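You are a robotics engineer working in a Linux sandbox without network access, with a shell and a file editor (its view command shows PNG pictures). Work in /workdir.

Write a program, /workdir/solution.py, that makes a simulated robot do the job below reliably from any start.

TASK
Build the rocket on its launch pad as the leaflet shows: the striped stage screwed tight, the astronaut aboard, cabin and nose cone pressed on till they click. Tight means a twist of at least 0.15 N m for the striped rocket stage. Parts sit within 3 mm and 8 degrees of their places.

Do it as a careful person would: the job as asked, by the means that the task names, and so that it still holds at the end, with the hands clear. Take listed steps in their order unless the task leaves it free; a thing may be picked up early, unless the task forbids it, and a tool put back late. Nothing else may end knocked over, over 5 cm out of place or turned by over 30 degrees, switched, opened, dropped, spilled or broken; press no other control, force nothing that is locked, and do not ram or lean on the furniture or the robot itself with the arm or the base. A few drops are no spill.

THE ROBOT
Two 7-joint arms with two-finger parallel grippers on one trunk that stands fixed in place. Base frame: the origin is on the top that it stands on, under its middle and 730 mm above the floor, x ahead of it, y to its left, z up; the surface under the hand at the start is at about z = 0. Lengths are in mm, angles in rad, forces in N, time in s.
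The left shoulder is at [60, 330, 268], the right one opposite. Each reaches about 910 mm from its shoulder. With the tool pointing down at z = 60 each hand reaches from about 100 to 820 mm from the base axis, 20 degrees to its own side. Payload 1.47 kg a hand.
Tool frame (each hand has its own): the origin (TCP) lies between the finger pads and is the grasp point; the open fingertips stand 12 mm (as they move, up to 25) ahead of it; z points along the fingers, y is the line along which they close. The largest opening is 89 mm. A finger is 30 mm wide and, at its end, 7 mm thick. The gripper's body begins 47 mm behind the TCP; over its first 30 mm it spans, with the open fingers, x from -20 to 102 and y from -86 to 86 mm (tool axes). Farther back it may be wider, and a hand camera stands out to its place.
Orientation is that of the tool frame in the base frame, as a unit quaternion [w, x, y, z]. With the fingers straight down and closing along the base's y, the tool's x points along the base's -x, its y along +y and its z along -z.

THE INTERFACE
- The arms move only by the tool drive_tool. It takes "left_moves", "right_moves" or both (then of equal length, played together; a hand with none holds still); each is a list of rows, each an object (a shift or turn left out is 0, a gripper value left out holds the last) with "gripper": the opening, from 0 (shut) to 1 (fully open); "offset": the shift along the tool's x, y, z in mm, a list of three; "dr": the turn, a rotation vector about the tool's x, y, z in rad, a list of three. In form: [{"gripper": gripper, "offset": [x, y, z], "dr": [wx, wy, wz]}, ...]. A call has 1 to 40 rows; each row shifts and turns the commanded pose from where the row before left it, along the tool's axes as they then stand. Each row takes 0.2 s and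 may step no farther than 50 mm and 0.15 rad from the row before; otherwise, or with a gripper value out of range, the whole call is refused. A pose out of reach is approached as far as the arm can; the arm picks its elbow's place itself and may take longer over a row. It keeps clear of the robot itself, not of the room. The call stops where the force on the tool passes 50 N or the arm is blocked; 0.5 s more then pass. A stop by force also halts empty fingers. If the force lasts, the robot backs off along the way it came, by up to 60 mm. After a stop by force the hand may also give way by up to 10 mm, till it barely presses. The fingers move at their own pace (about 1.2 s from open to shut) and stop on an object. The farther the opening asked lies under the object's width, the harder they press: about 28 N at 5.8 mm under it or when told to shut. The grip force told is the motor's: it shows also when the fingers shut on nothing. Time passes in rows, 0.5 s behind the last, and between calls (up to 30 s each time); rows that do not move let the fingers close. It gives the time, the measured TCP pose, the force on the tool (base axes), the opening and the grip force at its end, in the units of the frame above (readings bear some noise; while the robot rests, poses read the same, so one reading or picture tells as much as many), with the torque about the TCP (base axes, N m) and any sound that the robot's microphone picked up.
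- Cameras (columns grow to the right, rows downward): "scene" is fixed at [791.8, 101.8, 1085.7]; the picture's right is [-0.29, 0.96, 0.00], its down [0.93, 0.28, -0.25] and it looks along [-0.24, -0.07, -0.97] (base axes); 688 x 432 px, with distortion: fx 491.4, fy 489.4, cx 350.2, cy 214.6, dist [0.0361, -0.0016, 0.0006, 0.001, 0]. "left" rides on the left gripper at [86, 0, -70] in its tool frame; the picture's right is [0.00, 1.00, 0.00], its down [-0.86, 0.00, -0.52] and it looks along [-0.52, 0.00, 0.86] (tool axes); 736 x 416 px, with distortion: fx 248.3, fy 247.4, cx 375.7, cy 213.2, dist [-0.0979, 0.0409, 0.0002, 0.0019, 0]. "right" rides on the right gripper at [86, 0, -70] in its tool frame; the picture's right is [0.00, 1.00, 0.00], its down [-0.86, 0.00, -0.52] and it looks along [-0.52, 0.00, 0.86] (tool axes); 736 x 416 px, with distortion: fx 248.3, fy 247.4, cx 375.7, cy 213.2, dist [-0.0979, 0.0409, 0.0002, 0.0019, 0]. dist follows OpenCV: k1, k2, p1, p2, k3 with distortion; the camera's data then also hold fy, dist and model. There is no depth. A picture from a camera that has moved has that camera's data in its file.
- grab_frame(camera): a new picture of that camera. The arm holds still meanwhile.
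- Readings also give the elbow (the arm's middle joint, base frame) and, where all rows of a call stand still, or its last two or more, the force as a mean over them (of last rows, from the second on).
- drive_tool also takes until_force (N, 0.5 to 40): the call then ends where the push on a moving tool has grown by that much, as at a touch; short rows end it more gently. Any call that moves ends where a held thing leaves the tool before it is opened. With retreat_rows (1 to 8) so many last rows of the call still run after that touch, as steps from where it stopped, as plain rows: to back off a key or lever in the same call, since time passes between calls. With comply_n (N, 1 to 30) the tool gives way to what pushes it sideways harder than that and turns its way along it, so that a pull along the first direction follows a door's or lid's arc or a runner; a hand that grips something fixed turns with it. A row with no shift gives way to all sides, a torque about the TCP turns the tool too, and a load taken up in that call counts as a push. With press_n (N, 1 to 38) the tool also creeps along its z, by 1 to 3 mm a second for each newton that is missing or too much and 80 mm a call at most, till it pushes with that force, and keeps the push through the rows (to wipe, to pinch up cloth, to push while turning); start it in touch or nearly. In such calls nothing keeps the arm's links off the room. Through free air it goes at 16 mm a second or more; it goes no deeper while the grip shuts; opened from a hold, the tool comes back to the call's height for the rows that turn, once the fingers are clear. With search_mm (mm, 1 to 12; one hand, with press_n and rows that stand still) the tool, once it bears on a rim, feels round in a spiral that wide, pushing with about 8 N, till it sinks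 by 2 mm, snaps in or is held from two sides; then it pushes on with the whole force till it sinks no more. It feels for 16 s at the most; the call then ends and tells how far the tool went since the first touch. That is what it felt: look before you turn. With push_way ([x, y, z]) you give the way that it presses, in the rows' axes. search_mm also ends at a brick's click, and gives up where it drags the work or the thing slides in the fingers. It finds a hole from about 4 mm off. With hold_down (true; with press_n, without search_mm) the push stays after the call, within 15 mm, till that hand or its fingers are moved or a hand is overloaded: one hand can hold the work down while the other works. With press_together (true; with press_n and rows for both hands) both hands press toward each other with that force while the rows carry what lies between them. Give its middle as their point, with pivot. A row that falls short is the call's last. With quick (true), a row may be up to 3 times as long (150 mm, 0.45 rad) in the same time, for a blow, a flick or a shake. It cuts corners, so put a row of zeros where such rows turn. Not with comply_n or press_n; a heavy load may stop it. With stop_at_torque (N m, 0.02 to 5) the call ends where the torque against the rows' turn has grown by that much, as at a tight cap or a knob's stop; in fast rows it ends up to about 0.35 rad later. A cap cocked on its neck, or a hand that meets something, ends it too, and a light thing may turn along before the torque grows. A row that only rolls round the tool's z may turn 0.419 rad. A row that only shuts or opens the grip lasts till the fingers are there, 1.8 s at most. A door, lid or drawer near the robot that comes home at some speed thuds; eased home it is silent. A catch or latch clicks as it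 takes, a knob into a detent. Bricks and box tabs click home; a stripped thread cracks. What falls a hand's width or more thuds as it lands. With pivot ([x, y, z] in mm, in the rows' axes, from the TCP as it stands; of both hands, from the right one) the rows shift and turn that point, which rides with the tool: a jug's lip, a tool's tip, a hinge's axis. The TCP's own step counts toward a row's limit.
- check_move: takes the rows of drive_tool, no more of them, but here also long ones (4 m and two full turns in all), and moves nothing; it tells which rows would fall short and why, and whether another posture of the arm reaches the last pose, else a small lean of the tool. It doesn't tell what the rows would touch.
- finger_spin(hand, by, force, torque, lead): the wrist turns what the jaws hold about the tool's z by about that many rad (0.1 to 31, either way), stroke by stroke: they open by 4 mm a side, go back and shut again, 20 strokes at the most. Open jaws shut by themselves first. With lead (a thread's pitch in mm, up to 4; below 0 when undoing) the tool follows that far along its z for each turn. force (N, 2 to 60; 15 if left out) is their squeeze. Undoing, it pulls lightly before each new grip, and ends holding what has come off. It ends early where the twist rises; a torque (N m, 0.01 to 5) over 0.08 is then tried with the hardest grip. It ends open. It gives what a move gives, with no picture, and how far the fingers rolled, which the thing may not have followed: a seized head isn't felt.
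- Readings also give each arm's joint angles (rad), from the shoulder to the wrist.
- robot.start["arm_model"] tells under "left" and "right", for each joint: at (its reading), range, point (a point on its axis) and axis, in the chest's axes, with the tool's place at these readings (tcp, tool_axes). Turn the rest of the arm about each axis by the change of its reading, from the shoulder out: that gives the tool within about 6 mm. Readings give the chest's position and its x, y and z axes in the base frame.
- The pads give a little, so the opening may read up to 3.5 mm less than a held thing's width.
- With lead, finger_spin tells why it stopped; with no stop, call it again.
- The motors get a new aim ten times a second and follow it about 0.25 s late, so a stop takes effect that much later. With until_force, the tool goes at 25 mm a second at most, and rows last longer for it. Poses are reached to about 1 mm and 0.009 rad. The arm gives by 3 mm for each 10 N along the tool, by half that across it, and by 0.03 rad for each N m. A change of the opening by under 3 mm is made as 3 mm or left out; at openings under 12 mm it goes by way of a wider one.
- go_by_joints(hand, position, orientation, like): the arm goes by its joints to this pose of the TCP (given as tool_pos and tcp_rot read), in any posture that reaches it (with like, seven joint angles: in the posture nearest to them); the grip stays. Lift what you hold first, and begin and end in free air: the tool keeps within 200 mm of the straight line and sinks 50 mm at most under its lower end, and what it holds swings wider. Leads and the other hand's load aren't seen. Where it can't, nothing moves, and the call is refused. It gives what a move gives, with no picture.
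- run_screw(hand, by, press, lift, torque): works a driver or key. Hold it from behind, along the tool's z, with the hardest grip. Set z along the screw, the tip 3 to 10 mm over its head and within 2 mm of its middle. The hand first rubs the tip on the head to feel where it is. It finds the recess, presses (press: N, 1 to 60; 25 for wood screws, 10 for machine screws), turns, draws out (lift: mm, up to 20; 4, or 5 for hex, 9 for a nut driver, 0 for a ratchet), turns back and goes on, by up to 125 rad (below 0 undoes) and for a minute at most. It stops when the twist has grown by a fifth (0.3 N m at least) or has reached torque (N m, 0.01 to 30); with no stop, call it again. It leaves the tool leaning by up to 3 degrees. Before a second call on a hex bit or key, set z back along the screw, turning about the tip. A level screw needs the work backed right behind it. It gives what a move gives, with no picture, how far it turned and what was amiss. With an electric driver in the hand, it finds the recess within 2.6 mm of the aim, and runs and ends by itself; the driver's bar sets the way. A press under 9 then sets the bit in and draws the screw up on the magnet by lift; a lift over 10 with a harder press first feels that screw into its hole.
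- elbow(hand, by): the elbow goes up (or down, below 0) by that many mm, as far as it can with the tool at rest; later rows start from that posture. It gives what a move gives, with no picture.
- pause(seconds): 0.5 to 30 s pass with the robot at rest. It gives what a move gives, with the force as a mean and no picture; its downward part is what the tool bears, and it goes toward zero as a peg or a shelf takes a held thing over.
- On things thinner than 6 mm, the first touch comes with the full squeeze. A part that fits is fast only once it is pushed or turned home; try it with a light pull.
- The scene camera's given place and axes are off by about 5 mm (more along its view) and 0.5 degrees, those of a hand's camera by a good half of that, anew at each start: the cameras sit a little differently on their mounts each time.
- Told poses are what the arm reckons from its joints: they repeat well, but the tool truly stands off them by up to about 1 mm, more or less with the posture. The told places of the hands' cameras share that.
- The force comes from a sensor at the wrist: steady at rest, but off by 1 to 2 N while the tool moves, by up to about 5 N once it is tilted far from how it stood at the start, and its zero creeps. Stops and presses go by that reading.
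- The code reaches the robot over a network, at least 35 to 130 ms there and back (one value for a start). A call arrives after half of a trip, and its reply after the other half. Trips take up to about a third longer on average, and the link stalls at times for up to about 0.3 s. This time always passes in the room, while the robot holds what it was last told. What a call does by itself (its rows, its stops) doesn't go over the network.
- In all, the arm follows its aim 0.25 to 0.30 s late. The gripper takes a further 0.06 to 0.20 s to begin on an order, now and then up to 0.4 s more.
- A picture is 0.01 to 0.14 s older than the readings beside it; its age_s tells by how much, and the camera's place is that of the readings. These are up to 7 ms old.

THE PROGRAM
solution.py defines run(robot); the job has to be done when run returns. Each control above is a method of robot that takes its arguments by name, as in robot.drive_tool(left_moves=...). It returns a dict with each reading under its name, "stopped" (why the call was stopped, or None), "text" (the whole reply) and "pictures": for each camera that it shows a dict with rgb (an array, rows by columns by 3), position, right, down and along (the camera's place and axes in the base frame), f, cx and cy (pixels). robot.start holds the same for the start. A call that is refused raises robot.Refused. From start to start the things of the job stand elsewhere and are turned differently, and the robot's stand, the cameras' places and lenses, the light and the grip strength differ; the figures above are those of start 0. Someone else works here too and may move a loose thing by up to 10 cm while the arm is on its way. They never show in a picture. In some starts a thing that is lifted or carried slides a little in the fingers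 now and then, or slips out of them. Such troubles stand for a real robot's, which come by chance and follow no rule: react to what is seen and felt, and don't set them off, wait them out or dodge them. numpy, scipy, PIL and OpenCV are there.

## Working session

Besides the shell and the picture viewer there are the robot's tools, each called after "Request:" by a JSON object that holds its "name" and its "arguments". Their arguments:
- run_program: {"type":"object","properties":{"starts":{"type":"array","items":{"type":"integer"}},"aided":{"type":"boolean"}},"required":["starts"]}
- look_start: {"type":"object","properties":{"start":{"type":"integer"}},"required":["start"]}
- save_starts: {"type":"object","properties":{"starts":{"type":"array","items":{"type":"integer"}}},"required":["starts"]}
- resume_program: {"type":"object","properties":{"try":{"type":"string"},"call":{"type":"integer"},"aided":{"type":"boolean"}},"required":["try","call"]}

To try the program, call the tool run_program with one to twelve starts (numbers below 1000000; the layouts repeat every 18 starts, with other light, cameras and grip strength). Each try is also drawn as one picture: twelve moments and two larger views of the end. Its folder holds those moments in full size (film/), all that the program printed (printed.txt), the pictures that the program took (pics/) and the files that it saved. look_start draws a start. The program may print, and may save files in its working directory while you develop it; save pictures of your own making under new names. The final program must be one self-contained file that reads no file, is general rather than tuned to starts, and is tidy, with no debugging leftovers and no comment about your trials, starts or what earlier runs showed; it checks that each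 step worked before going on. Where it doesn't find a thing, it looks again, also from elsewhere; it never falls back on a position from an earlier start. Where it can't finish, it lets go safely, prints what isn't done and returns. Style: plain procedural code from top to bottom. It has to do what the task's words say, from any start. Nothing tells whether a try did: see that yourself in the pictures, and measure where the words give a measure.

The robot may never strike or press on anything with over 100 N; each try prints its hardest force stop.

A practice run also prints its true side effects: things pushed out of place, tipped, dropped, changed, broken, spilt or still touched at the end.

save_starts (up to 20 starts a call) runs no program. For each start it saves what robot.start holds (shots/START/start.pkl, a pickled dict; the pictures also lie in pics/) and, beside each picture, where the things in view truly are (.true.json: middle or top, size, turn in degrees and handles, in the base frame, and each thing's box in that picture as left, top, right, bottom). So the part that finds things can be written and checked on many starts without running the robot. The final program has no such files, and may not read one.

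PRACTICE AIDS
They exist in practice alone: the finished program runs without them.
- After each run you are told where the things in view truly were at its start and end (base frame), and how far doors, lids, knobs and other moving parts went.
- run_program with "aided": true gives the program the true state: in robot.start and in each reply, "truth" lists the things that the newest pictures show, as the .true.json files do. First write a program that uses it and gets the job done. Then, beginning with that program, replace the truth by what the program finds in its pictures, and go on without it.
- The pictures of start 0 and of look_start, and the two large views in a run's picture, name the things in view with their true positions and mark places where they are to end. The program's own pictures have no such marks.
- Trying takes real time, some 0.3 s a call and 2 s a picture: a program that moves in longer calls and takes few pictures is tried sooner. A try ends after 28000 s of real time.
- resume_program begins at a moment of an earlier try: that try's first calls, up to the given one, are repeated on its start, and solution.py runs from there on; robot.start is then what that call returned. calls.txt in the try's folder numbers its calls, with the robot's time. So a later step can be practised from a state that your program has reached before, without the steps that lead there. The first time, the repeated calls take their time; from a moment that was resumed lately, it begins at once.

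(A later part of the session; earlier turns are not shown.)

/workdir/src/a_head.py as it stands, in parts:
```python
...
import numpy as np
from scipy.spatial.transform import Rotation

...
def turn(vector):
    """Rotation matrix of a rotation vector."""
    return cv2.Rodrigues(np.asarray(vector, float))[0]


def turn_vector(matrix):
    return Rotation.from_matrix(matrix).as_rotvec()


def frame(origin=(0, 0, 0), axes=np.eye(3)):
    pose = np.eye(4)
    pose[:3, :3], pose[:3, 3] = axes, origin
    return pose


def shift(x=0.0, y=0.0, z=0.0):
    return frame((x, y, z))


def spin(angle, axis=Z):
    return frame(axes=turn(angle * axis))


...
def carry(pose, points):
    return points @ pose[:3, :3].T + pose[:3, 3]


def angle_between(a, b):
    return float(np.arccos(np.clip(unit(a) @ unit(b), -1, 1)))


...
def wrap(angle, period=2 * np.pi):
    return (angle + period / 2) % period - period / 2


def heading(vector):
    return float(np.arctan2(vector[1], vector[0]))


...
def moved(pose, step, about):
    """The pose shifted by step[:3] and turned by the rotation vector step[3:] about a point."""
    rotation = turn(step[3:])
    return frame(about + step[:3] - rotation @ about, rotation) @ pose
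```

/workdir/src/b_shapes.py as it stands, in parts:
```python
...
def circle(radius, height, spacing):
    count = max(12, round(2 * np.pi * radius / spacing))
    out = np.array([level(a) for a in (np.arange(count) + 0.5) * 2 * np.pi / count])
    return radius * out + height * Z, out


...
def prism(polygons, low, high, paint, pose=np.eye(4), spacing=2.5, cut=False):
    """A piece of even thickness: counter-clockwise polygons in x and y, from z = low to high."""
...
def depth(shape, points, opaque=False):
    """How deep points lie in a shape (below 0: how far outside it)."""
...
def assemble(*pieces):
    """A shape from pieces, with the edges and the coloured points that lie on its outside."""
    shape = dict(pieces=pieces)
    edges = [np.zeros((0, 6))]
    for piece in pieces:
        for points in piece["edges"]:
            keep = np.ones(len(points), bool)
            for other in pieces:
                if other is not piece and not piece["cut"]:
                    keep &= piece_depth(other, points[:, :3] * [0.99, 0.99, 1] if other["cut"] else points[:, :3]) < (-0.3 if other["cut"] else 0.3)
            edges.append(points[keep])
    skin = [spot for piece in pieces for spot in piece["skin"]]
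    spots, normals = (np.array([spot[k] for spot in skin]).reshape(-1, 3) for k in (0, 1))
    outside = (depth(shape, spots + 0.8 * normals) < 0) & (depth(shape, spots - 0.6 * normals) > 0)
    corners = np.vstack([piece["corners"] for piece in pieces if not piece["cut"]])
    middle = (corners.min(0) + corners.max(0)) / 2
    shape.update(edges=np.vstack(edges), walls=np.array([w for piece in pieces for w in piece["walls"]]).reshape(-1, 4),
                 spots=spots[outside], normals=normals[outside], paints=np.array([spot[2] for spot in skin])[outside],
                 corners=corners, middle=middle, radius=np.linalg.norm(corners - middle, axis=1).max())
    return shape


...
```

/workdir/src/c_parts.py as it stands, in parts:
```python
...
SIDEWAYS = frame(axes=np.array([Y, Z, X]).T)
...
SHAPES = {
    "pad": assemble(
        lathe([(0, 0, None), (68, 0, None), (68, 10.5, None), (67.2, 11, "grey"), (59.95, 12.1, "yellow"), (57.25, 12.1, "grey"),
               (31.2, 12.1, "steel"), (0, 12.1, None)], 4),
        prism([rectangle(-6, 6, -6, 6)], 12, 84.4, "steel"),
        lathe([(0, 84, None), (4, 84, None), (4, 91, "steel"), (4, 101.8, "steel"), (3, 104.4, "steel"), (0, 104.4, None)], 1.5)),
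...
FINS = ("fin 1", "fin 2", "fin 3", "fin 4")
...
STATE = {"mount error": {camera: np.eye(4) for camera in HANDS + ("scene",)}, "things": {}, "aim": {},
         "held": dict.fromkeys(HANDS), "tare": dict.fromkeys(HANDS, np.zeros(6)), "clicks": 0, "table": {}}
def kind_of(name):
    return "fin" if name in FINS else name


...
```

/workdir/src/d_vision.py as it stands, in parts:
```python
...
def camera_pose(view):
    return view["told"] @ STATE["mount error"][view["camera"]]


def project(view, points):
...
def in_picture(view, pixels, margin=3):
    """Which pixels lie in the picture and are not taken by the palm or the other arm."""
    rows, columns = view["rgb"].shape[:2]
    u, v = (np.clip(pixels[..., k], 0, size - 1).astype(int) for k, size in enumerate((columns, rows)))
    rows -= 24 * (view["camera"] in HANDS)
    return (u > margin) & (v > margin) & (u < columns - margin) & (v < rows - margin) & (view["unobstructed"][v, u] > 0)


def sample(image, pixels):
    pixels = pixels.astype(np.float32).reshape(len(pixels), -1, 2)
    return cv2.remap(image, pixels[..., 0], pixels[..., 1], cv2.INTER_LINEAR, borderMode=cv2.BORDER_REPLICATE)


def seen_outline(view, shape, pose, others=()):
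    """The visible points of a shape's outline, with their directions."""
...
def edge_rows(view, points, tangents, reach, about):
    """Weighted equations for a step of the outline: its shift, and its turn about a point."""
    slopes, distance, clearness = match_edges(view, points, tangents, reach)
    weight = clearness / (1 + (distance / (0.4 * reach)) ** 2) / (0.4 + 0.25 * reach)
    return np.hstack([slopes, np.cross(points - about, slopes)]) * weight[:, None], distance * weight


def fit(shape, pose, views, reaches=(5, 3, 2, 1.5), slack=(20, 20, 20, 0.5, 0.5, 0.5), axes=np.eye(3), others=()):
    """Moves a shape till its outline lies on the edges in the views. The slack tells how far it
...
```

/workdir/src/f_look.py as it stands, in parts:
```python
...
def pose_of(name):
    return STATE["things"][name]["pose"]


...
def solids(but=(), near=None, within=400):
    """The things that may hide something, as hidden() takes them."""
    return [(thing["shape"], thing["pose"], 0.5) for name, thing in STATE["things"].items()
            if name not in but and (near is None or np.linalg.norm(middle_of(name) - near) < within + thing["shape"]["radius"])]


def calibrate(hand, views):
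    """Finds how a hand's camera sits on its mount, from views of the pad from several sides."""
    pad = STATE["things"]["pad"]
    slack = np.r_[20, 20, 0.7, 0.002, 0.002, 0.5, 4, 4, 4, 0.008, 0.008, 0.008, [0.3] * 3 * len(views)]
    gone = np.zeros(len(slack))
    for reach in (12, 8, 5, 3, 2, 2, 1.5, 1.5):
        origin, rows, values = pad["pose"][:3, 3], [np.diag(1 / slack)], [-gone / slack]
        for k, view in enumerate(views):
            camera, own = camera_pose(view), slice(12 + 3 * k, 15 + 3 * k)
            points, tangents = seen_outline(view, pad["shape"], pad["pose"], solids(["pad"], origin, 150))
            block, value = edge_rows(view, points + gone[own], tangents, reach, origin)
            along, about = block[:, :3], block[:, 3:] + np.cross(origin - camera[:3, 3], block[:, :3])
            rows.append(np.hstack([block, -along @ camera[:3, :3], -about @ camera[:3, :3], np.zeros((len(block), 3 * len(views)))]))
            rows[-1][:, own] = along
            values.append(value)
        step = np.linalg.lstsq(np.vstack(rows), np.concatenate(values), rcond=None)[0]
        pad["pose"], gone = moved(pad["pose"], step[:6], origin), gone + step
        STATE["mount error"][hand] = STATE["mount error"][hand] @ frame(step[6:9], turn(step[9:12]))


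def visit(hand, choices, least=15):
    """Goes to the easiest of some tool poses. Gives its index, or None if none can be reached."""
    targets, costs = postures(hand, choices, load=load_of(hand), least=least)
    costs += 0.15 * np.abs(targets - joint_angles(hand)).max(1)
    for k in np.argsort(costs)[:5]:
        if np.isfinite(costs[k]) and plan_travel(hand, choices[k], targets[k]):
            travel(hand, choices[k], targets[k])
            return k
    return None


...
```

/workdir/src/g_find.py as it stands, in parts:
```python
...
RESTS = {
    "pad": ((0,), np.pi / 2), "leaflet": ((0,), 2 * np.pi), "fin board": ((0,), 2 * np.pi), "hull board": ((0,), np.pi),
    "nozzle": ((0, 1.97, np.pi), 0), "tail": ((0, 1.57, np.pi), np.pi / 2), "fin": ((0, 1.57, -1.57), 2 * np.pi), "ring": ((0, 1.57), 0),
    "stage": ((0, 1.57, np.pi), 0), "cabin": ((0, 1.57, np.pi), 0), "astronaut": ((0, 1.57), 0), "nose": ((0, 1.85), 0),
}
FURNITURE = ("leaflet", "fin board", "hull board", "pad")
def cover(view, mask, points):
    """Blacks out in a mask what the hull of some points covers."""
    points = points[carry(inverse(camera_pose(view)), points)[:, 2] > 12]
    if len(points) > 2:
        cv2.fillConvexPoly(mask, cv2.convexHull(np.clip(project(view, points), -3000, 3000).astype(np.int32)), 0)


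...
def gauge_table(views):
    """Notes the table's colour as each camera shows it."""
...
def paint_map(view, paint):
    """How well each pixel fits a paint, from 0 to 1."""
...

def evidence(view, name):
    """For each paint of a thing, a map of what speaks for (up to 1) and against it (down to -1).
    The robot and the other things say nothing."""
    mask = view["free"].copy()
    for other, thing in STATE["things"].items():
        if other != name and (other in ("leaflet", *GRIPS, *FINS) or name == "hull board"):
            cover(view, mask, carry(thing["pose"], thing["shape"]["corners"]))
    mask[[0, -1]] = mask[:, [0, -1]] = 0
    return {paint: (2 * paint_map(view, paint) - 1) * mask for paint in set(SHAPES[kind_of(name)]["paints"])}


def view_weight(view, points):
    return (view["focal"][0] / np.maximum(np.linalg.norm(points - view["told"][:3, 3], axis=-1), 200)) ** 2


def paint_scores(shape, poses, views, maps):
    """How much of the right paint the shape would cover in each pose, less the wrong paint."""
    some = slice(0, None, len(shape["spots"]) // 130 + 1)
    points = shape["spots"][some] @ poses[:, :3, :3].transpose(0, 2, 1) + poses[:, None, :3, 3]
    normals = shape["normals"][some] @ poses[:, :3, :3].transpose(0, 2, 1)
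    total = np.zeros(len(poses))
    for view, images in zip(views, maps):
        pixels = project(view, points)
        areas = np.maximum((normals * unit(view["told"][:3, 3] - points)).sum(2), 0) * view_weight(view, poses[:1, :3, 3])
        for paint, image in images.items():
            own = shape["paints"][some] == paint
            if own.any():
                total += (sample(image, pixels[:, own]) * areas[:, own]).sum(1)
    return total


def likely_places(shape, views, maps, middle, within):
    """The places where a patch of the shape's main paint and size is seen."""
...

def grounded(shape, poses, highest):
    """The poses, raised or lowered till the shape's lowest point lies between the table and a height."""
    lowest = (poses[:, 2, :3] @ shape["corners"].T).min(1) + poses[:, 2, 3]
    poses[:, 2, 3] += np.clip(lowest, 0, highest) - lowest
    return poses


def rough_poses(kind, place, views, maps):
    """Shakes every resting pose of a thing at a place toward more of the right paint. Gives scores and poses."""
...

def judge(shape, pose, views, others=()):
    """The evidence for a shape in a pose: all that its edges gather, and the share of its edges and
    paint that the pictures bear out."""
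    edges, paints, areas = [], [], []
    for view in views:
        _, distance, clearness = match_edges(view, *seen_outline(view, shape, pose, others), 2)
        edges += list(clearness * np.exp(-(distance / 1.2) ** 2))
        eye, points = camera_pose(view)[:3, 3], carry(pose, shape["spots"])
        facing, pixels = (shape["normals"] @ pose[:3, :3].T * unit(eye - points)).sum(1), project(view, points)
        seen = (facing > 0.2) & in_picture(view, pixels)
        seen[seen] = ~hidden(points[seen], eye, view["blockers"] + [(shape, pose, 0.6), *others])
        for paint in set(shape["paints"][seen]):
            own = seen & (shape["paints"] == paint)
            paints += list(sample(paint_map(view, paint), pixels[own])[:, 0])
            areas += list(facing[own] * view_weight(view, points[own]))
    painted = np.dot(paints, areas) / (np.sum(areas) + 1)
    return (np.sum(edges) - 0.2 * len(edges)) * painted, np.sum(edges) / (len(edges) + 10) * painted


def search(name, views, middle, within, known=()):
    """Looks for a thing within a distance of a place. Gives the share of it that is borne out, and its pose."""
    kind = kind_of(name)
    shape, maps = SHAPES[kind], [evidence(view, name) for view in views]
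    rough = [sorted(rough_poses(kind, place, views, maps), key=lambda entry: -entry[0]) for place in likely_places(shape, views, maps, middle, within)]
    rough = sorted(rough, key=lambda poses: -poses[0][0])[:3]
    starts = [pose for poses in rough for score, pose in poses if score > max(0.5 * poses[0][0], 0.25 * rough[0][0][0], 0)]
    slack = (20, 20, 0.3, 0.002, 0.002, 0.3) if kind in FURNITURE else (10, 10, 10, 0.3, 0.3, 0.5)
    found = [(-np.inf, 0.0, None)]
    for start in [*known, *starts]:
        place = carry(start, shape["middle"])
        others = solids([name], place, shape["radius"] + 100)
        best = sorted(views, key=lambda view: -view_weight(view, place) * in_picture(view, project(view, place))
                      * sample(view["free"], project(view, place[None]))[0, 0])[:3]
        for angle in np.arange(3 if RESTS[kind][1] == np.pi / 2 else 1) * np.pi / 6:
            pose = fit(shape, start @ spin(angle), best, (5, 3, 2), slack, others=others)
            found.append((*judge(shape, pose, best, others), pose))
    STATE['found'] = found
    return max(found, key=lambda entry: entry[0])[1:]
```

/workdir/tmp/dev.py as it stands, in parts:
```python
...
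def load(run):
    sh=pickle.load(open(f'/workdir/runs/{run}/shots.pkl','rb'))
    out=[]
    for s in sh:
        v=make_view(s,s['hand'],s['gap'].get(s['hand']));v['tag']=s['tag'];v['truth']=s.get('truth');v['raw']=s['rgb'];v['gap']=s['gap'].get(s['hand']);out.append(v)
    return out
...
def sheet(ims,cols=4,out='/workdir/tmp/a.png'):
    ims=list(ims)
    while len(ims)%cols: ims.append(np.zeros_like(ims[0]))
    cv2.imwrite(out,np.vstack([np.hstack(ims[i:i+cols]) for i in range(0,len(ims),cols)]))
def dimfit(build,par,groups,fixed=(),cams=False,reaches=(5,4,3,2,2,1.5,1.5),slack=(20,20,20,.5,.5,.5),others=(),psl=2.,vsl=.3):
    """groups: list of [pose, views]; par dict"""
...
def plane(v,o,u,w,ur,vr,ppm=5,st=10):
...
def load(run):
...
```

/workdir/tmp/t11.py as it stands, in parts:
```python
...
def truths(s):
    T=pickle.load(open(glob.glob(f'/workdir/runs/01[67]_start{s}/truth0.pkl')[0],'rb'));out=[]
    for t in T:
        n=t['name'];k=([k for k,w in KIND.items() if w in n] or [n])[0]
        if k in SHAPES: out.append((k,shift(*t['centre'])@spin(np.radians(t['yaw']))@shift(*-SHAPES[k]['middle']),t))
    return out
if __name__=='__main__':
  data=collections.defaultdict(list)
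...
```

```bash
cd /workdir && python3 - <<'E'
p='/workdir/src/f_look.py';s=open(p).read()
a=s.index('def calibrate(');b=s.index('def visit(')
s=s[:a]+'''def calibrate(names, views, reaches):
    """Finds how the cameras sit on their mounts, along with the places of flat-standing things in their views."""
    cameras = sorted({view["camera"] for view in views})
    slack = np.concatenate([[20, 20, 0.7, 0.002, 0.002, 0.5]] * len(names) + [[4, 4, 4, 0.008, 0.008, 0.008]] * len(cameras) + [[0.3] * 3] * len(views))
    gone = np.zeros(len(slack))
    for reach in reaches:
        rows, values = [np.diag(1 / slack)], [-gone / slack]
        for (k, view), (n, name) in itertools.product(enumerate(views), enumerate(names)):
            eye, origin = camera_pose(view), pose_of(name)[:3, 3]
            mount, own = 6 * (len(names) + cameras.index(view["camera"])), 6 * (len(names) + len(cameras)) + 3 * k
            points, tangents = seen_outline(view, SHAPES[name], pose_of(name), solids([name], origin, 250))
            block, value = edge_rows(view, points + gone[own:own + 3], tangents, reach, origin)
            along, about = block[:, :3], block[:, 3:] + np.cross(origin - eye[:3, 3], block[:, :3])
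            row = np.zeros((len(block), len(slack)))
            row[:, 6 * n:6 * n + 6], row[:, own:own + 3] = block, along
            row[:, mount:mount + 6] = -np.hstack([along @ eye[:3, :3], about @ eye[:3, :3]])
            rows.append(row)
            values.append(value)
        step = np.linalg.lstsq(np.vstack(rows), np.concatenate(values), rcond=None)[0]
        gone += step
        steps = step[:6 * (len(names) + len(cameras))].reshape(-1, 6)
        for name, own in zip(names, steps):
            STATE["things"][name]["pose"] = moved(pose_of(name), own, pose_of(name)[:3, 3])
        for camera, own in zip(cameras, steps[len(names):]):
            STATE["mount error"][camera] = STATE["mount error"][camera] @ frame(own[:3], turn(own[3:]))


'''+s[b:]
s=s.replace('    calibrate(hand, views)','    calibrate(["pad"], views, (8, 5, 3, 2, 2, 1.5, 1.5))')
open(p,'w').write(s)

p='/workdir/src/g_find.py';s=open(p).read()
a=s.index('def evidence(');b=s.index('def view_weight(')
s=s[:a]+'''def unexplained(view, names):
    """A mask of the pixels that neither the robot nor a known thing takes, save for the named ones and the flat ones."""
    mask = view["free"].copy()
    for name, thing in STATE["things"].items():
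        if name not in names and name not in FURNITURE[1:]:
            for piece in thing["shape"]["pieces"]:
                cover(view, mask, carry(thing["pose"], piece["corners"]))
    mask[[0, -1]] = mask[:, [0, -1]] = 0
    return mask


'''+s[b:]
a=s.index('def search(')
s=s[:a]+'''def sightings(kind, views, masks, middle, within, others):
    """The best pose of a kind of thing at each place where it may be, with the share of it that is borne out."""
    shape = SHAPES[kind]
    maps = [{paint: (2 * paint_map(view, paint) - 1) * mask for paint in set(shape["paints"])} for view, mask in zip(views, masks)]
    rough = sorted((rough_poses(kind, place, views, maps) for place in likely_places(shape, views, maps, middle, within)), key=lambda poses: -poses[0][0])
    slack = (20, 20, 0.3, 0.002, 0.002, 0.3) if kind in FURNITURE else (10, 10, 10, 0.3, 0.3, 0.5)
    result = []
    for poses in rough[:4]:
        place = carry(poses[0][1], shape["middle"])
        nearby = [solid for solid in others if np.linalg.norm(carry(solid[1], solid[0]["middle"]) - place) < solid[0]["radius"] + shape["radius"] + 100]
        best = sorted(views, key=lambda view: -view_weight(view, place) * sample(view["free"], project(view, carry(poses[0][1], shape["spots"]))).mean()
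                      * in_picture(view, project(view, place)))[:3]
        fits = [fit(shape, start @ spin(angle), best, (8, 5, 3, 2)[kind not in FURNITURE:], slack, others=nearby)
                for score, start in poses if score > max(0.6 * poses[0][0], 0.15 * rough[0][0][0], 0)
                for angle in np.arange(3 if RESTS[kind][1] == np.pi / 2 else 1) * np.pi / 6]
        if fits:
            result.append((*max(((*judge(shape, pose, best, nearby), pose) for pose in fits), key=lambda entry: entry[0])[1:], poses[0][0]))
    return result


def search(names, views, middle, within):
    """Looks for things within a distance of a place. Gives for those found how much is borne out, and the pose."""
    masks, others = [unexplained(view, names) for view in views], solids(names)
    places, found = [], {}
    for row, name in enumerate(names):
        for share, pose, sc in sightings(kind_of(name), views, masks, middle, within, others):
            if DEBUG: print('      ', name, round(share, 2), round(sc, 1), carry(pose, SHAPES[kind_of(name)]["middle"]), round(np.degrees(np.arccos(pose[2, 2]))))
            place = carry(pose, SHAPES[kind_of(name)]["middle"])
            column = next((k for k, other in enumerate(places) if np.linalg.norm(other - place) < 0.7 * SHAPES[kind_of(name)]["radius"]), len(places))
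            places += [place] * (column == len(places))
            found[row, column] = max((share, pose), found.get((row, column), (0, None)), key=lambda entry: entry[0])
    gains = [[np.log1p(found.get((row, column), (0,))[0] / 0.05) for column in range(len(places))] for row in range(len(names))]
    return {names[row]: found[row, column] for row, column in zip(*linear_sum_assignment(gains, maximize=True)) if (row, column) in found}
DEBUG = False
'''
s=s.replace('''def search(name, views''','XX')
open(p,'w').write(s)
p='/workdir/src/a_head.py';s=open(p).read()
s=s.replace('from scipy.spatial.transform','from scipy.optimize import linear_sum_assignment\nfrom scipy.spatial.transform')
open(p,'w').write(s)
E
cat > tmp/t15.py <<'E'
src=open('/workdir/tmp/t11.py').read();exec(src[:src.index("if __name__")])
import os
DEBUG=bool(os.environ.get('D'))
def add(name,pose): STATE['things'][name]=dict(kind=kind_of(name),shape=SHAPES[kind_of(name)],pose=pose)
for s in map(int,sys.argv[1:]):
    STATE['things'].clear();sh=load(f'01[67]_start{s}');T=truths(s);gauge_table(sh);line=[];t0=time.time();add('stand',np.eye(4))
    for names in (('leaflet',),('fin board','hull board'),('pad',),None,('nozzle',),('stage','tail'),('cabin','ring'),('nose',),('astronaut',)):
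        if names is None:
            calibrate(FURNITURE[1:],sh,(8,5,3,2,1.5))
            if DEBUG: print({k:np.r_[v[:3,3],turn_vector(v[:3,:3])*1000] for k,v in STATE['mount error'].items()})
            for k,n in enumerate(FINS): add(n,pose_of('fin board')@shift(-84.6,-65+50*k,13))
            continue
        found=search(names,sh,np.array([420.,0,0]),680)
        for name in names:
            tr=[t for t in T if t[0]==name][0]
            if DEBUG: print('   true',name,tr[2]['centre'],tr[2]['tilt'])
            if name not in found: line.append(f'{name}: NONE!!');continue
            q,p=found[name];add(name,p);S=SHAPES[name]
            d=np.linalg.norm((carry(p,S['middle'])-tr[2]['centre'])[:2])
            tilt=np.degrees(np.arccos(p[2,2]))-tr[2]['tilt']
            yaw=np.degrees(wrap(heading(p[:3,0])-np.radians(tr[2]['yaw']),RESTS[name][1] or 1e-9)) if name in FURNITURE else tilt
            line.append(f"{name[:4]} {q:.2f} {d:.0f}/{yaw:.0f}"+('!!' if d>12 else '?' if abs(yaw)>20 else ''))
    print(s,' | '.join(line),f'{time.time()-t0:.0f}s',flush=True)
E
cat > tmp/all15.sh <<'E'
cd /workdir; export OMP_NUM_THREADS=1
python3 tmp/t15.py 18 19 20 21 22 23 24 25 26 > tmp/o1.txt 2>&1 & python3 tmp/t15.py 27 28 29 30 31 32 33 34 35 > tmp/o2.txt 2>&1; wait; cat tmp/o1.txt tmp/o2.txt
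E
D=1 python3 tmp/t15.py 18 23
```

```text
       leaflet 0.23 12.3 [177.96   0.27 132.05] 0
   true leaflet [174.0, 6.0, 133.0] 0
       fin board 0.07 9.4 [543.98 341.76  16.98] 0
       fin board 0.1 5.7 [ 489.92 -293.11   16.82] 0
       hull board 0.24 25.5 [ 490.16 -296.11    5.76] 0
   true fin board [527.0, 341.0, 17.0] 0
   true hull board [491.0, -296.0, 6.0] 0
       pad 0.21 25.9 [457.26  14.09  52.07] 0
   true pad [457.0, 16.0, 52.0] 0
{'left': array([ 4.99, -1.7 , -5.11, -5.18, -6.3 , -3.52]), 'right': array([-1.4 , -0.98, -3.96, -1.96,  0.38, -1.61]), 'scene': array([-1.07, -1.79,  5.38, -3.77,  4.36, -7.69])}
       nozzle 0.56 23.7 [ 441.15 -150.07   11.69] 2
   true nozzle [441.0, -149.0, 12.0] 0
       stage 0.4 12.5 [645.97 -31.64  32.77] 179
       stage 0.26 3.7 [ 428.13 -313.99   30.41] 174
       stage 0.07 3.5 [725.34 198.86  27.97] 22
       stage 0.11 2.6 [ 727.23 -268.74   31.09] 134
       tail 0.24 14.7 [644.98 -31.15  33.64] 87
       tail 0.09 6.0 [732.62 161.53   1.47] 80
       tail 0.26 5.1 [ 425.9  -315.34   31.38] 12
       tail 0.13 4.3 [ 729.64 -235.41   20.83] 145
   true stage [647.0, -34.0, 29.0] 0
   true tail [431.0, -313.0, 34.0] 0
       cabin 0.37 22.3 [590.89 123.83  14.49] 6
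       cabin 0.06 5.5 [ 395.02 -344.59   44.6 ] 59
       ring 0.54 23.7 [ 532.07 -252.64    7.63] 1
       ring 0.23 6.7 [591.05 124.11  16.61] 126
   true cabin [592.0, 122.0, 20.0] 0
   true ring [534.0, -254.0, 17.0] 0
       nose 0.41 19.1 [395.09 405.73  25.55] 110
   true nose [398.0, 404.0, 31.0] 115
       astronaut 0.31 6.6 [447.1  169.79  21.83] 3
   true astronaut [451.0, 170.0, 23.0] 0
18 leaf 0.23 7/-1 | fin  0.07 17/-16!! | hull 0.24 1/-0 | pad 0.21 2/-8 | nozz 0.56 1/2 | stag 0.40 3/179? | tail 0.26 6/12 | cabi 0.37 2/6 | ring 0.54 2/1 | nose 0.41 3/-5 | astr 0.31 4/3 13s
       leaflet 0.09 16.1 [181.28 -54.15 131.99] 0
   true leaflet [182.0, -25.0, 133.0] 0
       fin board 0.18 17.2 [471.87 303.6   17.08] 0
       fin board 0.11 12.0 [ 505.31 -331.73   16.94] 0
       hull board 0.25 31.9 [ 504.66 -331.88    5.95] 0
   true fin board [476.0, 297.0, 17.0] 0
   true hull board [504.0, -333.0, 6.0] 0
       pad 0.3 43.8 [472.67 -37.12  52.2 ] 0
   true pad [470.0, -37.0, 52.0] 0
{'left': array([ 3.05,  0.9 ,  2.86, -3.51, -3.15, -0.51]), 'right': array([-1.11,  2.73,  3.58, -2.14,  1.98,  3.03]), 'scene': array([ 3.93,  1.92,  4.86,  1.82, -9.9 , 10.4 ])}
       nozzle 0.37 25.6 [ 606.17 -232.1    24.6 ] 17
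       nozzle 0.26 7.2 [174.96 560.21  18.05] 132
       nozzle 0.28 7.1 [176.21 555.57  22.99] 108
       nozzle 0.17 4.8 [269.53  99.33  25.35] 65
   true nozzle [604.0, -232.0, 24.0] 0
       stage 0.3 12.9 [ 460.55 -487.38   33.8 ] 14
       stage 0.09 7.2 [730.94 551.83  22.12] 91
       stage 0.19 6.6 [ 354.35 -390.14   33.44] 3
       stage 0.03 3.0 [-132.97 -349.13   36.43] 25
       tail 0.19 13.3 [ 463.51 -481.     33.22] 16
       tail 0.14 9.4 [729.27 556.44  21.83] 80
       tail 0.23 7.9 [ 361.33 -394.01   35.01] 16
       tail 0.03 4.5 [300.89 401.83  24.47] 106
   true stage [464.0, -481.0, 34.0] 15
   true tail [365.0, -388.0, 34.0] 0
       cabin 0.25 17.1 [391.11 143.62  19.  ] 3
       cabin 0.09 10.8 [ 610.41 -245.14   24.54] 101
       cabin 0.1 10.5 [ 391.08 -400.22   27.55] 96
       cabin 0.04 6.3 [586.86 370.31  17.98] 86
       ring 0.46 20.2 [ 493.62 -383.11   18.13] 3
       ring 0.47 19.2 [ 493.78 -382.95   17.97] 2
   true cabin [392.0, 143.0, 20.0] 0
   true ring [495.0, -383.0, 17.0] 0
       nose 0.43 28.8 [496.97  77.68  23.29] 102
   true nose [495.0, 77.0, 20.0] 115
       astronaut 0.24 6.5 [659.03 212.39  25.69] 0
   true astronaut [658.0, 213.0, 23.0] 0
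23 leaf 0.09 29/11!! | fin  0.18 8/4 | hull 0.25 1/-1 | pad 0.30 3/9 | nozz 0.37 2/17 | stag 0.30 7/-1 | tail 0.23 7/16 | cabi 0.25 1/3 | ring 0.47 1/2 | nose 0.43 2/-13 | astr 0.24 1/0 18s
```

```bash
cd /workdir && python3 - <<'E'
p='/workdir/src/b_shapes.py';s=open(p).read()
s=s.replace('''    outside = (depth(shape, spots + 0.8 * normals) < 0) & (depth(shape, spots - 0.6 * normals) > 0)
''','''    outside = np.flatnonzero((depth(shape, spots + 0.8 * normals) < 0) & (depth(shape, spots - 0.6 * normals) > 0))
    outside = np.random.default_rng(0).permutation(outside)
''')
open(p,'w').write(s)
p='/workdir/src/g_find.py';s=open(p).read()
s=s.replace('''some = slice(0, None, len(shape["spots"]) // 130 + 1)''','some = slice(240)')
a=s.index('def grounded(');b=s.index('def judge(')
s=s[:a]+'''def nudged(shape, poses, steps, highest):
    """The poses moved by steps (shift and turn), with the shape's lowest point between the table and a height."""
    result = poses.copy()
    result[:, :3, :3] = Rotation.from_rotvec(steps[:, 3:]).as_matrix() @ poses[:, :3, :3]
    result[:, :3, 3] += steps[:, :3] + (poses - result)[:, :3, :3] @ shape["middle"]
    lowest = (result[:, 2, :3] @ shape["corners"].T).min(1) + result[:, 2, 3]
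    result[:, 2, 3] += np.clip(lowest, 0, highest) - lowest
    return result


def rough_poses(kind, place, views, maps):
    """Nudges every resting pose of a thing at a place toward more of the right paint. Gives scores
    and poses, the best first."""
    shape, (leans, period), loose = SHAPES[kind], RESTS[kind], kind not in FURNITURE
    poses = np.array([shift(*place) @ spin(angle) @ spin(lean, X) @ shift(*-shape["middle"]) for lean in leans
                      for angle in np.arange(0, 2 * np.pi if abs(np.sin(lean)) > 0.1 else max(period, 0.1), np.pi / 6)])
    poses = nudged(shape, poses, np.zeros((len(poses), 6)), 6 * loose)
    ways = np.diag([0.2 * shape["radius"], 0.2 * shape["radius"], 4, 0.13, 0.13, 0.2])[[0, 1, 5, 2, 3, 4][:6 if loose else 3]]
    for scale, count in ((1, 36), (1, 12), (0.7, 8), (0.5, 6), (0.35, 6), (0.25, 5), (0.15, 5), (0.08, 5)):
        steps = np.vstack([np.zeros(6), scale * ways, -scale * ways])
        scores = paint_scores(shape, nudged(shape, np.repeat(poses, len(steps), 0), np.tile(steps, (len(poses), 1)), 12 * loose), views, maps)
        here, ahead, back = np.split(scores.reshape(len(poses), -1), [1, 1 + len(ways)], 1)
        shares = np.clip((ahead - back) / np.maximum(4 * here - 2 * (ahead + back), 1e-3), -1, 1)
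        poses, scores = nudged(shape, poses, scale * shares @ ways, 12 * loose), scores.reshape(len(poses), -1).max(1)
        axes, kept = poses[:, :3, 2] + poses[:, :3, 0] * (period > 2), []
        for k in np.argsort(-scores):
            if all(angle_between(axes[k], axes[other]) > 0.25 for other in kept):
                kept.append(k)
        poses, scores = poses[kept[:count]], scores[kept[:count]]
    return list(zip(scores, poses))


'''+s[b:]
open(p,'w').write(s)
E
bash tmp/all15.sh
```

```text
18 leaf 0.21 14/1!! | fin  0.23 4/0 | hull 0.21 5/-1 | pad 0.21 3/2 | nozz 0.56 1/1 | stag 0.45 2/1 | tail 0.34 3/4 | cabi 0.39 1/4 | ring 0.54 1/5 | nose 0.55 2/-1 | astr 0.39 2/2 16s
19 leaf 0.09 28/22!! | fin  0.33 2/-0 | hull 0.26 4/0 | pad 0.33 1/-8 | nozz 0.66 1/1 | stag 0.46 2/7 | tail 0.41 1/3 | cabi 0.16 589/96!! | ring 0.64 0/1 | nose 0.51 2/-6 | astr 0.38 1/1 14s
20 leaf 0.20 18/-4!! | fin  0.36 2/0 | hull 0.38 2/0 | pad 0.30 0/-0 | nozz 0.55 1/1 | stag 0.61 3/9 | tail 0.41 7/166? | cabi 0.28 569/9!! | ring 0.39 564/18!! | nose 0.65 2/-0 | astr 0.37 1/1 15s
21 leaf 0.13 23/9!! | fin  0.36 2/-0 | hull 0.32 1/-0 | pad 0.38 1/-8 | nozz 0.65 1/0 | stag 0.53 0/0 | tail 0.11 753/108!! | cabi 0.34 2/-6 | ring 0.67 1/1 | nose 0.62 1/-1 | astr 0.37 1/1 18s
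22 leaf 0.09 19/-5!! | fin  0.29 2/0 | hull 0.27 5/-1 | pad 0.17 1/-7 | nozz 0.44 2/-9 | stag 0.38 3/12 | tail 0.43 0/1 | cabi 0.34 1/4 | ring 0.63 1/2 | nose 0.49 1/-2 | astr 0.37 0/1 13s
23 leaf 0.08 29/15!! | fin  0.26 3/-0 | hull 0.22 3/-2 | pad 0.30 3/11 | nozz 0.50 1/1 | stag 0.41 8/4 | tail 0.34 6/13 | cabi 0.18 3/19 | ring 0.62 2/3 | nose 0.46 1/-1 | astr 0.23 1/0 12s
24 leaf 0.27 14/4!! | fin  0.39 1/0 | hull 0.31 1/1 | pad 0.38 2/1 | nozz 0.63 1/1 | stag 0.41 6/18 | tail 0.30 6/15 | cabi 0.38 1/1 | ring 0.67 1/1 | nose 0.64 1/-1 | astr 0.45 1/0 13s
25 leaf 0.09 39/19!! | fin  0.27 4/0 | hull 0.22 4/-1 | pad 0.25 5/-22? | nozz 0.35 3/-5 | stag 0.34 5/18 | tail 0.12 557/121!! | cabi 0.23 600/8!! | ring 0.38 598/-12!! | nose 0.44 3/0 | astr 0.37 3/9 16s
26 leaf 0.08 27/13!! | fin  0.31 4/0 | hull 0.32 3/-0 | pad 0.28 4/6 | nozz 0.51 1/-6 | stag 0.51 1/5 | tail 0.41 2/6 | cabi 0.35 1/6 | ring 0.60 1/1 | nose 0.56 1/-1 | astr 0.42 0/1 17s
27 leaf 0.17 9/1 | fin  0.25 3/-1 | hull 0.36 4/0 | pad 0.24 2/4 | nozz 0.54 2/17 | stag 0.45 6/17 | tail 0.10 806/79!! | cabi 0.25 1/3 | ring 0.64 1/2 | nose 0.41 0/-1 | astr 0.18 2/4 16s
28 leaf 0.21 5/2 | fin  0.36 2/-1 | hull 0.40 2/-0 | pad 0.37 4/-0 | nozz 0.56 1/1 | stag 0.47 1/-0 | tail 0.40 0/176? | cabi 0.31 3/7 | ring 0.63 1/0 | nose 0.64 1/0 | astr 0.37 0/1 16s
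29 leaf 0.10 17/11!! | fin  0.38 1/0 | hull 0.24 3/-1 | pad 0.29 3/-11 | nozz 0.43 2/3 | stag 0.40 3/8 | tail 0.39 1/2 | cabi 0.10 183/93!! | ring 0.55 1/5 | nose 0.59 3/-1 | astr 0.34 3/2 18s
30 leaf 0.07 46/19!! | fin  0.32 2/-0 | hull 0.32 4/0 | pad 0.28 4/-27? | nozz 0.50 1/0 | stag 0.56 7/14 | tail 0.29 7/1 | cabi 0.31 1/2 | ring 0.62 1/2 | nose 0.72 1/-3 | astr 0.35 1/0 15s
31 leaf 0.20 5/-1 | fin  0.22 2/-0 | hull 0.34 6/-0 | pad 0.26 3/-12 | nozz 0.66 2/1 | stag 0.48 1/-1 | tail 0.53 3/-0 | cabi 0.27 4/-10 | ring 0.66 3/1 | nose 0.43 2/-8 | astr 0.40 1/0 13s
32 leaf 0.17 16/0!! | fin  0.35 4/0 | hull 0.25 2/1 | pad 0.31 2/1 | nozz 0.48 1/-8 | stag 0.45 3/10 | tail 0.13 1036/175!! | cabi 0.40 1/0 | ring 0.61 3/1 | nose 0.68 2/-2 | astr 0.40 2/1 10s
33 leaf 0.08 20/-17!! | fin  0.27 2/0 | hull 0.34 2/-1 | pad 0.27 2/31? | nozz 0.48 1/17 | stag 0.39 1/0 | tail 0.43 1/1 | cabi 0.15 15/32!! | ring 0.56 1/2 | nose 0.45 1/-0 | astr 0.41 1/0 13s
34 leaf 0.07 49/26!! | fin  0.35 7/0 | hull 0.29 8/-0 | pad 0.29 7/4 | nozz 0.41 10/72? | stag 0.31 247/102!! | tail 0.25 245/109!! | cabi 0.30 1/4 | ring 0.47 5/1 | nose 0.38 2/-1 | astr 0.34 2/1 16s
35 leaf 0.09 41/-13!! | fin  0.33 3/1 | hull 0.34 2/-1 | pad 0.28 0/-6 | nozz 0.64 0/0 | stag 0.42 4/16 | tail 0.46 1/0 | cabi 0.28 2/2 | ring 0.68 0/1 | nose 0.56 1/-0 | astr 0.47 0/1 15s
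```

```bash
cd /workdir && cat > tmp/t16.py <<'E'
src=open('/workdir/tmp/t11.py').read();exec(src[:src.index("if __name__")])
def add(name,pose): STATE['things'][name]=dict(kind=kind_of(name),shape=SHAPES[kind_of(name)],pose=pose)
s=34;sh=load(f'01[67]_start{s}');T=truths(s);gauge_table(sh);add('stand',np.eye(4))
S=SHAPES['leaflet'];tp=[t for t in T if t[0]=='leaflet'][0][1]
masks=[unexplained(v,['leaflet']) for v in sh];maps=[{'paper':(2*paint_map(v,'paper')-1)*m} for v,m in zip(sh,masks)]
pl=likely_places(S,sh,maps,np.array([420.,0,0]),680);print(pl,tp[:3,3])
r=rough_poses('leaflet',pl[0],sh,maps);print([(round(a,1),b[:3,3],np.degrees(heading(b[:3,0]))) for a,b in r],paint_scores(S,tp[None],sh,maps),np.degrees(heading(tp[:3,0])))
ims=[]
for v,m in zip(sh,maps):
    im=(v['raw'][...,::-1]*.6+np.stack([0*m['paper'],0*m['paper'],np.maximum(m['paper'],0)],-1)*100).astype(np.uint8).copy()
    for p,c in ((tp,(0,255,0)),(r[0][1],(255,0,255))):
        for q in project(v,seen_outline(v,S,p)[0]): cv2.circle(im,(int(q[0]),int(q[1])),1,c,-1)
    ims.append(cv2.resize(im,(600,340),interpolation=cv2.INTER_AREA))
sheet(ims,3)
E
python3 tmp/t16.py
```

```text
[[206.52 -13.55 112.65]
 [373.13 552.94 112.65]] [179.5   -2.03   1.  ]
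[(np.float64(23.3), array([195.37,  -0.51,   0.  ]), np.float64(92.33632954103028)), (np.float64(22.1), array([142.06, -32.98,   0.  ]), np.float64(119.21242139269242)), (np.float64(12.0), array([139.8 , -74.82,   0.  ]), np.float64(65.28812657887605)), (np.float64(12.0), array([123.18, -48.34,   0.  ]), np.float64(166.51164115858316)), (np.float64(9.6), array([108.87,  17.37,   0.  ]), np.float64(16.410898325297648))] [20.54] 93.0
```

View /workdir/tmp/a.png

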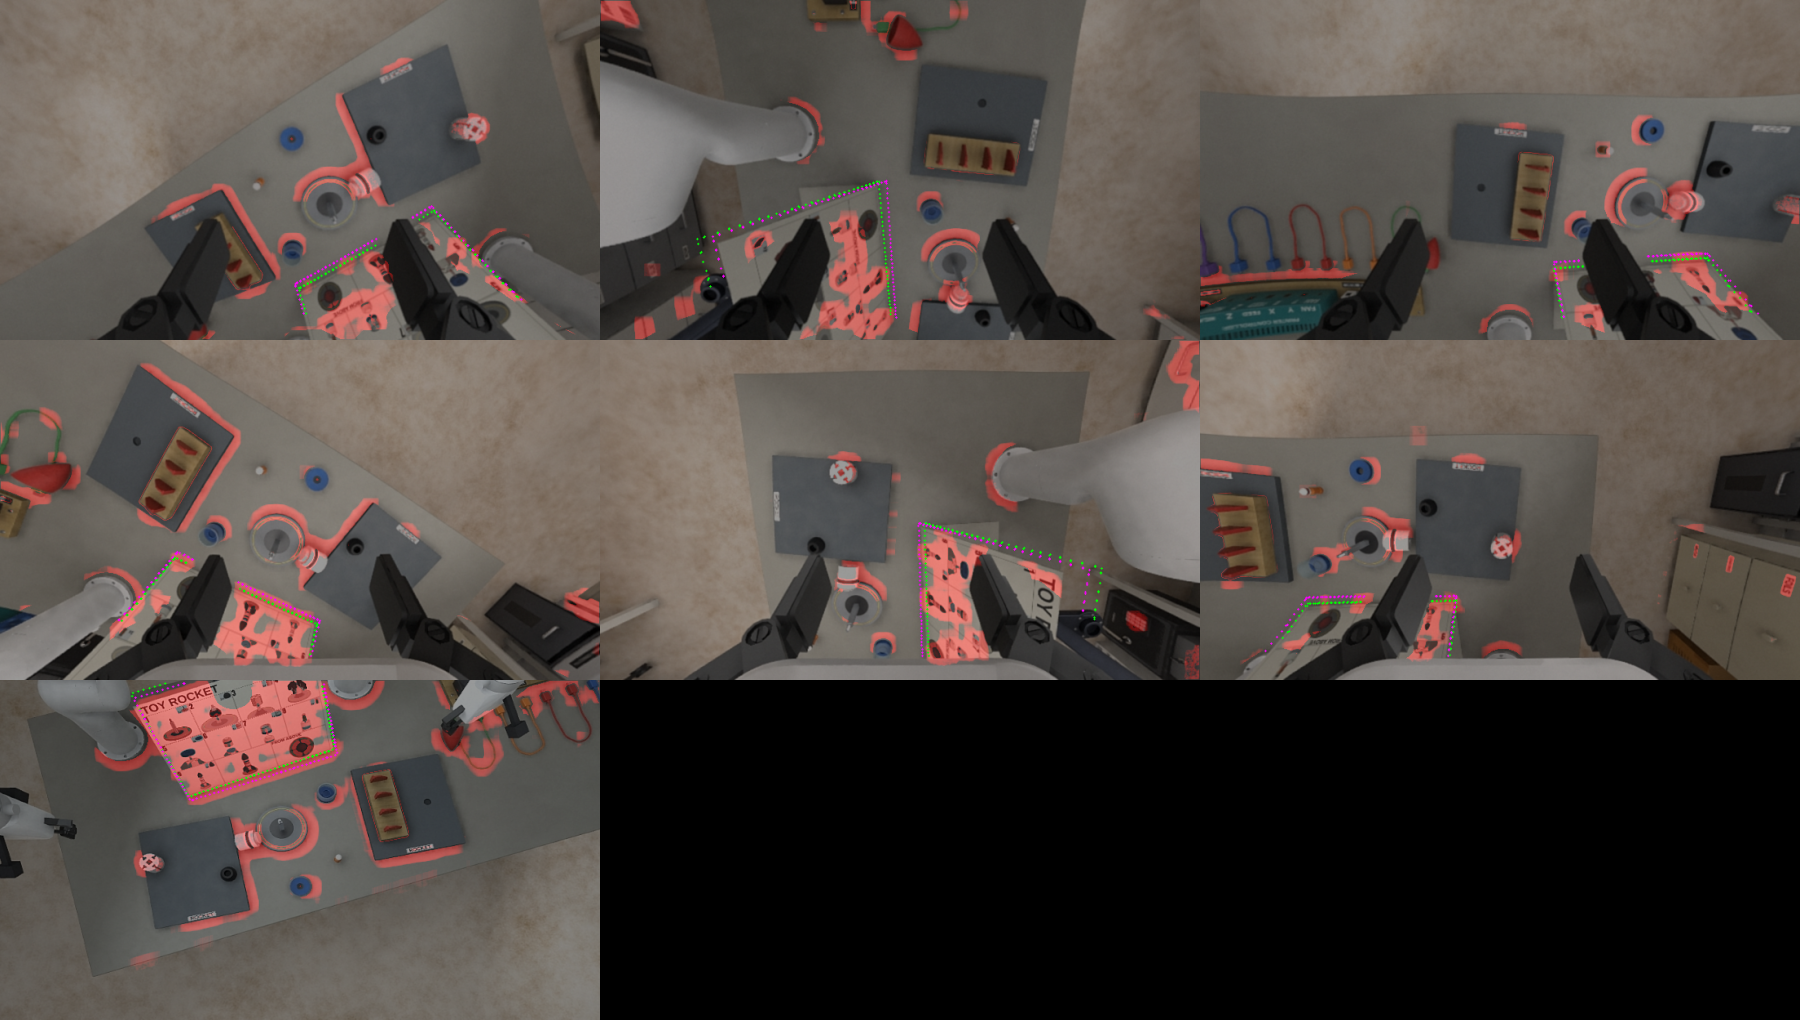

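```bash
cd /workdir && cat > tmp/t17.py <<'E'
src=open('/workdir/tmp/t11.py').read();exec(src[:src.index("if __name__")])
ims=[]
for s,k,x in ((34,1,-211),(34,4,211),(20,1,-211),(29,4,211)):
    sh=load(f'01[67]_start{s}');tp=[t for t in truths(s) if t[0]=='leaflet'][0][1]
    tp[2,3]=0
    for x in (210,-210):
        if np.sign(carry(tp,np.array([x,0,0.]))[1])==(1 if k==1 else -1):
            ims.append(plane(sh[k],carry(tp,np.array([x,0,0.])),tp[:3,1],Z,(-130,130),(-20,290),1.7,20))
sheet(ims,4)
E
python3 tmp/t17.py
```

```text
(no output)
```

View /workdir/tmp/a.png

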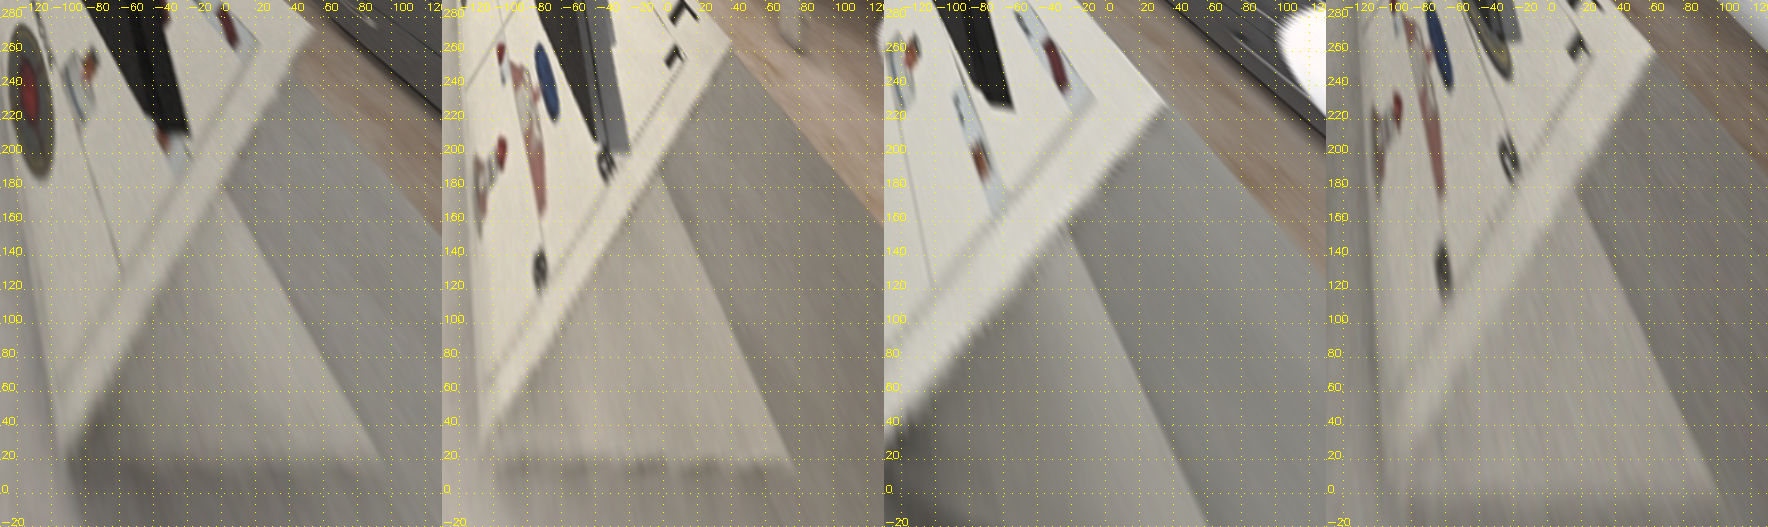

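```bash
cd /workdir && cat > tmp/t17.py <<'E'
src=open('/workdir/tmp/t11.py').read();exec(src[:src.index("if __name__")])
build=lambda ty,tz,w,by:assemble(prism([[(by,0),(ty+1,tz-1),(ty,tz),(by-1,1)]],-w,w,'paper',SIDEWAYS,12))
for s in (34,29,28,20):
    sh=load(f'01[67]_start{s}');tp=[t for t in truths(s) if t[0]=='leaflet'][0][2];tp=shift(*tp['centre'][:2])@spin(np.radians(tp['yaw']))
    dimfit(build,dict(ty=45.,tz=264.,w=210.,by=-96.),[[tp,sh[:6]]],cams=False,reaches=(10,8,5,3,2),slack=(.5,.5,.01,1e-4,1e-4,.005),vsl=2.)
E
python3 tmp/t17.py; D=1 python3 tmp/t15.py 19 21 25 34 | grep -E "tail|cabin|ring|stage"| cut -c1-90
```

```text
{'ty': 50.09, 'tz': 258.28, 'w': 209.94, 'by': -90.01} mad px 0.663 view shifts rms [0.81 0.37 0.55]
  pose [179.21  -0.38   0.  ] axis [-0. -0.  1.] yaw 93.6
{'ty': 54.8, 'tz': 259.96, 'w': 212.0, 'by': -95.88} mad px 0.859 view shifts rms [0.9  0.88 1.26]
  pose [191.36 -34.62   0.  ] axis [-0. -0.  1.] yaw 93.1
{'ty': 50.33, 'tz': 258.73, 'w': 211.9, 'by': -95.27} mad px 0.659 view shifts rms [1.17 1.13 0.42]
  pose [183.65 -17.31   0.  ] axis [-0.  0.  1.] yaw 96.5
{'ty': 47.61, 'tz': 257.29, 'w': 208.02, 'by': -103.62} mad px 0.937 view shifts rms [0.31 0.63 0.31]
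  pose [172.27  18.82  -0.  ] axis [-0.  0.  1.] yaw 92.4
       stage 0.46 44.6 [ 651.45 -163.72   30.04] 7
       stage 0.38 9.1 [ 418.63 -293.62   27.43] 179
       tail 0.34 38.6 [ 651.52 -162.72   28.64] 176
       tail 0.41 13.1 [ 417.77 -293.29   34.1 ] 2
       tail 0.08 6.5 [726.77 547.08  25.03] 78
   true stage [652.0, -162.0, 29.0] 0
   true tail [418.0, -293.0, 34.0] 0
       cabin 0.16 22.9 [ 391.36 -302.51   31.73] 96
       cabin 0.04 13.1 [372.07 257.88  21.34] 99
       cabin 0.07 11.1 [ 602.38 -307.67   19.48] 102
       cabin 0.03 9.5 [ 379.16 -464.86   35.33] 105
       ring 0.64 43.4 [ 392.24 -396.88   17.74] 1
       ring 0.26 33.1 [585.45 252.61  18.85] 9
   true cabin [588.0, 253.0, 32.0] 0
   true ring [392.0, -397.0, 17.0] 0
19 leaf 0.08 45/-14!! | fin  0.33 2/-0 | hull 0.26 4/0 | pad 0.33 1/-8 | nozz 0.66 1/1 | s
       stage 0.54 30.4 [ 476.75 -270.82   41.73] 0
       stage 0.13 26.8 [729.87 296.42  24.49] 170
       stage 0.07 21.9 [728.52 363.83  30.92] 100
       stage 0.07 16.6 [729.4  534.49  21.42] 63
       tail 0.12 25.5 [728.9  358.89  28.39] 108
       tail 0.11 24.3 [728.84 365.77  28.68] 98
       tail 0.34 22.9 [ 476.2  -271.05   40.68] 178
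       tail 0.11 19.9 [727.48 514.89  32.28] 99
   true stage [477.0, -271.0, 41.0] 0
   true tail [543.0, -371.0, 34.0] 0
       cabin 0.28 69.2 [620.68 -77.55  20.22] 3
       cabin 0.33 57.3 [560.86 102.71  25.14] 12
       ring 0.67 54.0 [620.21 -79.33   5.89] 1
       ring 0.67 53.8 [620.19 -79.35   5.92] 1
       ring 0.28 23.6 [559.63 102.71  16.78] 54
   true cabin [562.0, 100.0, 26.0] 18
   true ring [620.0, -80.0, 5.0] 0
21 leaf 0.19 8/3 | fin  0.36 2/-0 | hull 0.31 1/-0 | pad 0.38 1/-7 | nozz 0.65 1/0 | stag 
       stage 0.09 33.6 [728.24 212.68  27.43] 162
       stage 0.35 33.3 [ 504.6  -177.18   34.68] 15
       stage 0.09 20.9 [730.02 495.78  23.86] 158
       stage 0.09 19.8 [729.56 390.09  24.49] 152
       tail 0.09 40.1 [728.28 212.07  26.78] 167
       tail 0.23 32.0 [ 503.94 -177.83   35.28] 160
       tail 0.12 25.4 [731.23 492.94  20.51] 115
       tail 0.12 20.1 [730.89 390.89  20.31] 121
   true stage [506.0, -173.0, 29.0] 0
   true tail [603.0, -151.0, 22.0] 0
       cabin 0.23 66.9 [ 366.88 -309.78   26.22] 8
       cabin 0.01 11.5 [603.32 319.13  32.16] 115
       cabin 0.02 10.6 [ 631.38 -294.     28.  ] 94
       ring 0.43 41.8 [ 367.71 -310.21   11.81] 19
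       ring 0.38 36.4 [375.87 287.97  22.61] 7
   true cabin [373.0, 290.0, 32.0] 0
   true ring [369.0, -310.0, 13.0] 19
25 leaf 0.18 13/5!! | fin  0.27 4/0 | hull 0.22 4/-1 | pad 0.25 5/-22? | nozz 0.35 4/-5 | 
       stage 0.19 15.4 [464.42 -92.75  26.25] 19
       stage 0.03 7.9 [-169.84  287.65   36.81] 17
       stage 0.32 7.7 [ 458.79 -332.21   33.25] 177
       stage 0.04 7.7 [-101.48 -328.17   34.66] 96
       tail 0.28 21.3 [468.77 -92.93  34.65] 109
       tail 0.34 8.7 [ 459.32 -331.48   39.85] 178
       tail 0.06 7.7 [-100.59 -319.86   28.15] 145
       tail 0.07 5.9 [728.13 605.93  14.44] 169
   true stage [467.0, -85.0, 29.0] 74
   true tail [458.0, -335.0, 34.0] 0
       cabin 0.31 68.2 [630.04   2.55  10.76] 2
       cabin 0.3 45.9 [391.49 150.35  22.9 ] 4
       cabin 0.02 14.2 [ 607.48 -165.54   26.96] 93
       cabin 0.03 12.0 [ 401.3  -309.68   25.93] 96
       ring 0.47 48.7 [628.9    4.51  -1.8 ] 2
       ring 0.48 48.6 [628.97   4.47  -1.96] 0
       ring 0.27 15.2 [390.22 150.18  11.44] 12
   true cabin [392.0, 150.0, 20.0] 0
   true ring [632.0, 1.0, 5.0] 0
34 leaf 0.24 8/1 | fin  0.35 7/0 | hull 0.29 8/-0 | pad 0.30 7/4 | nozz 0.41 9/73? | stag 
```

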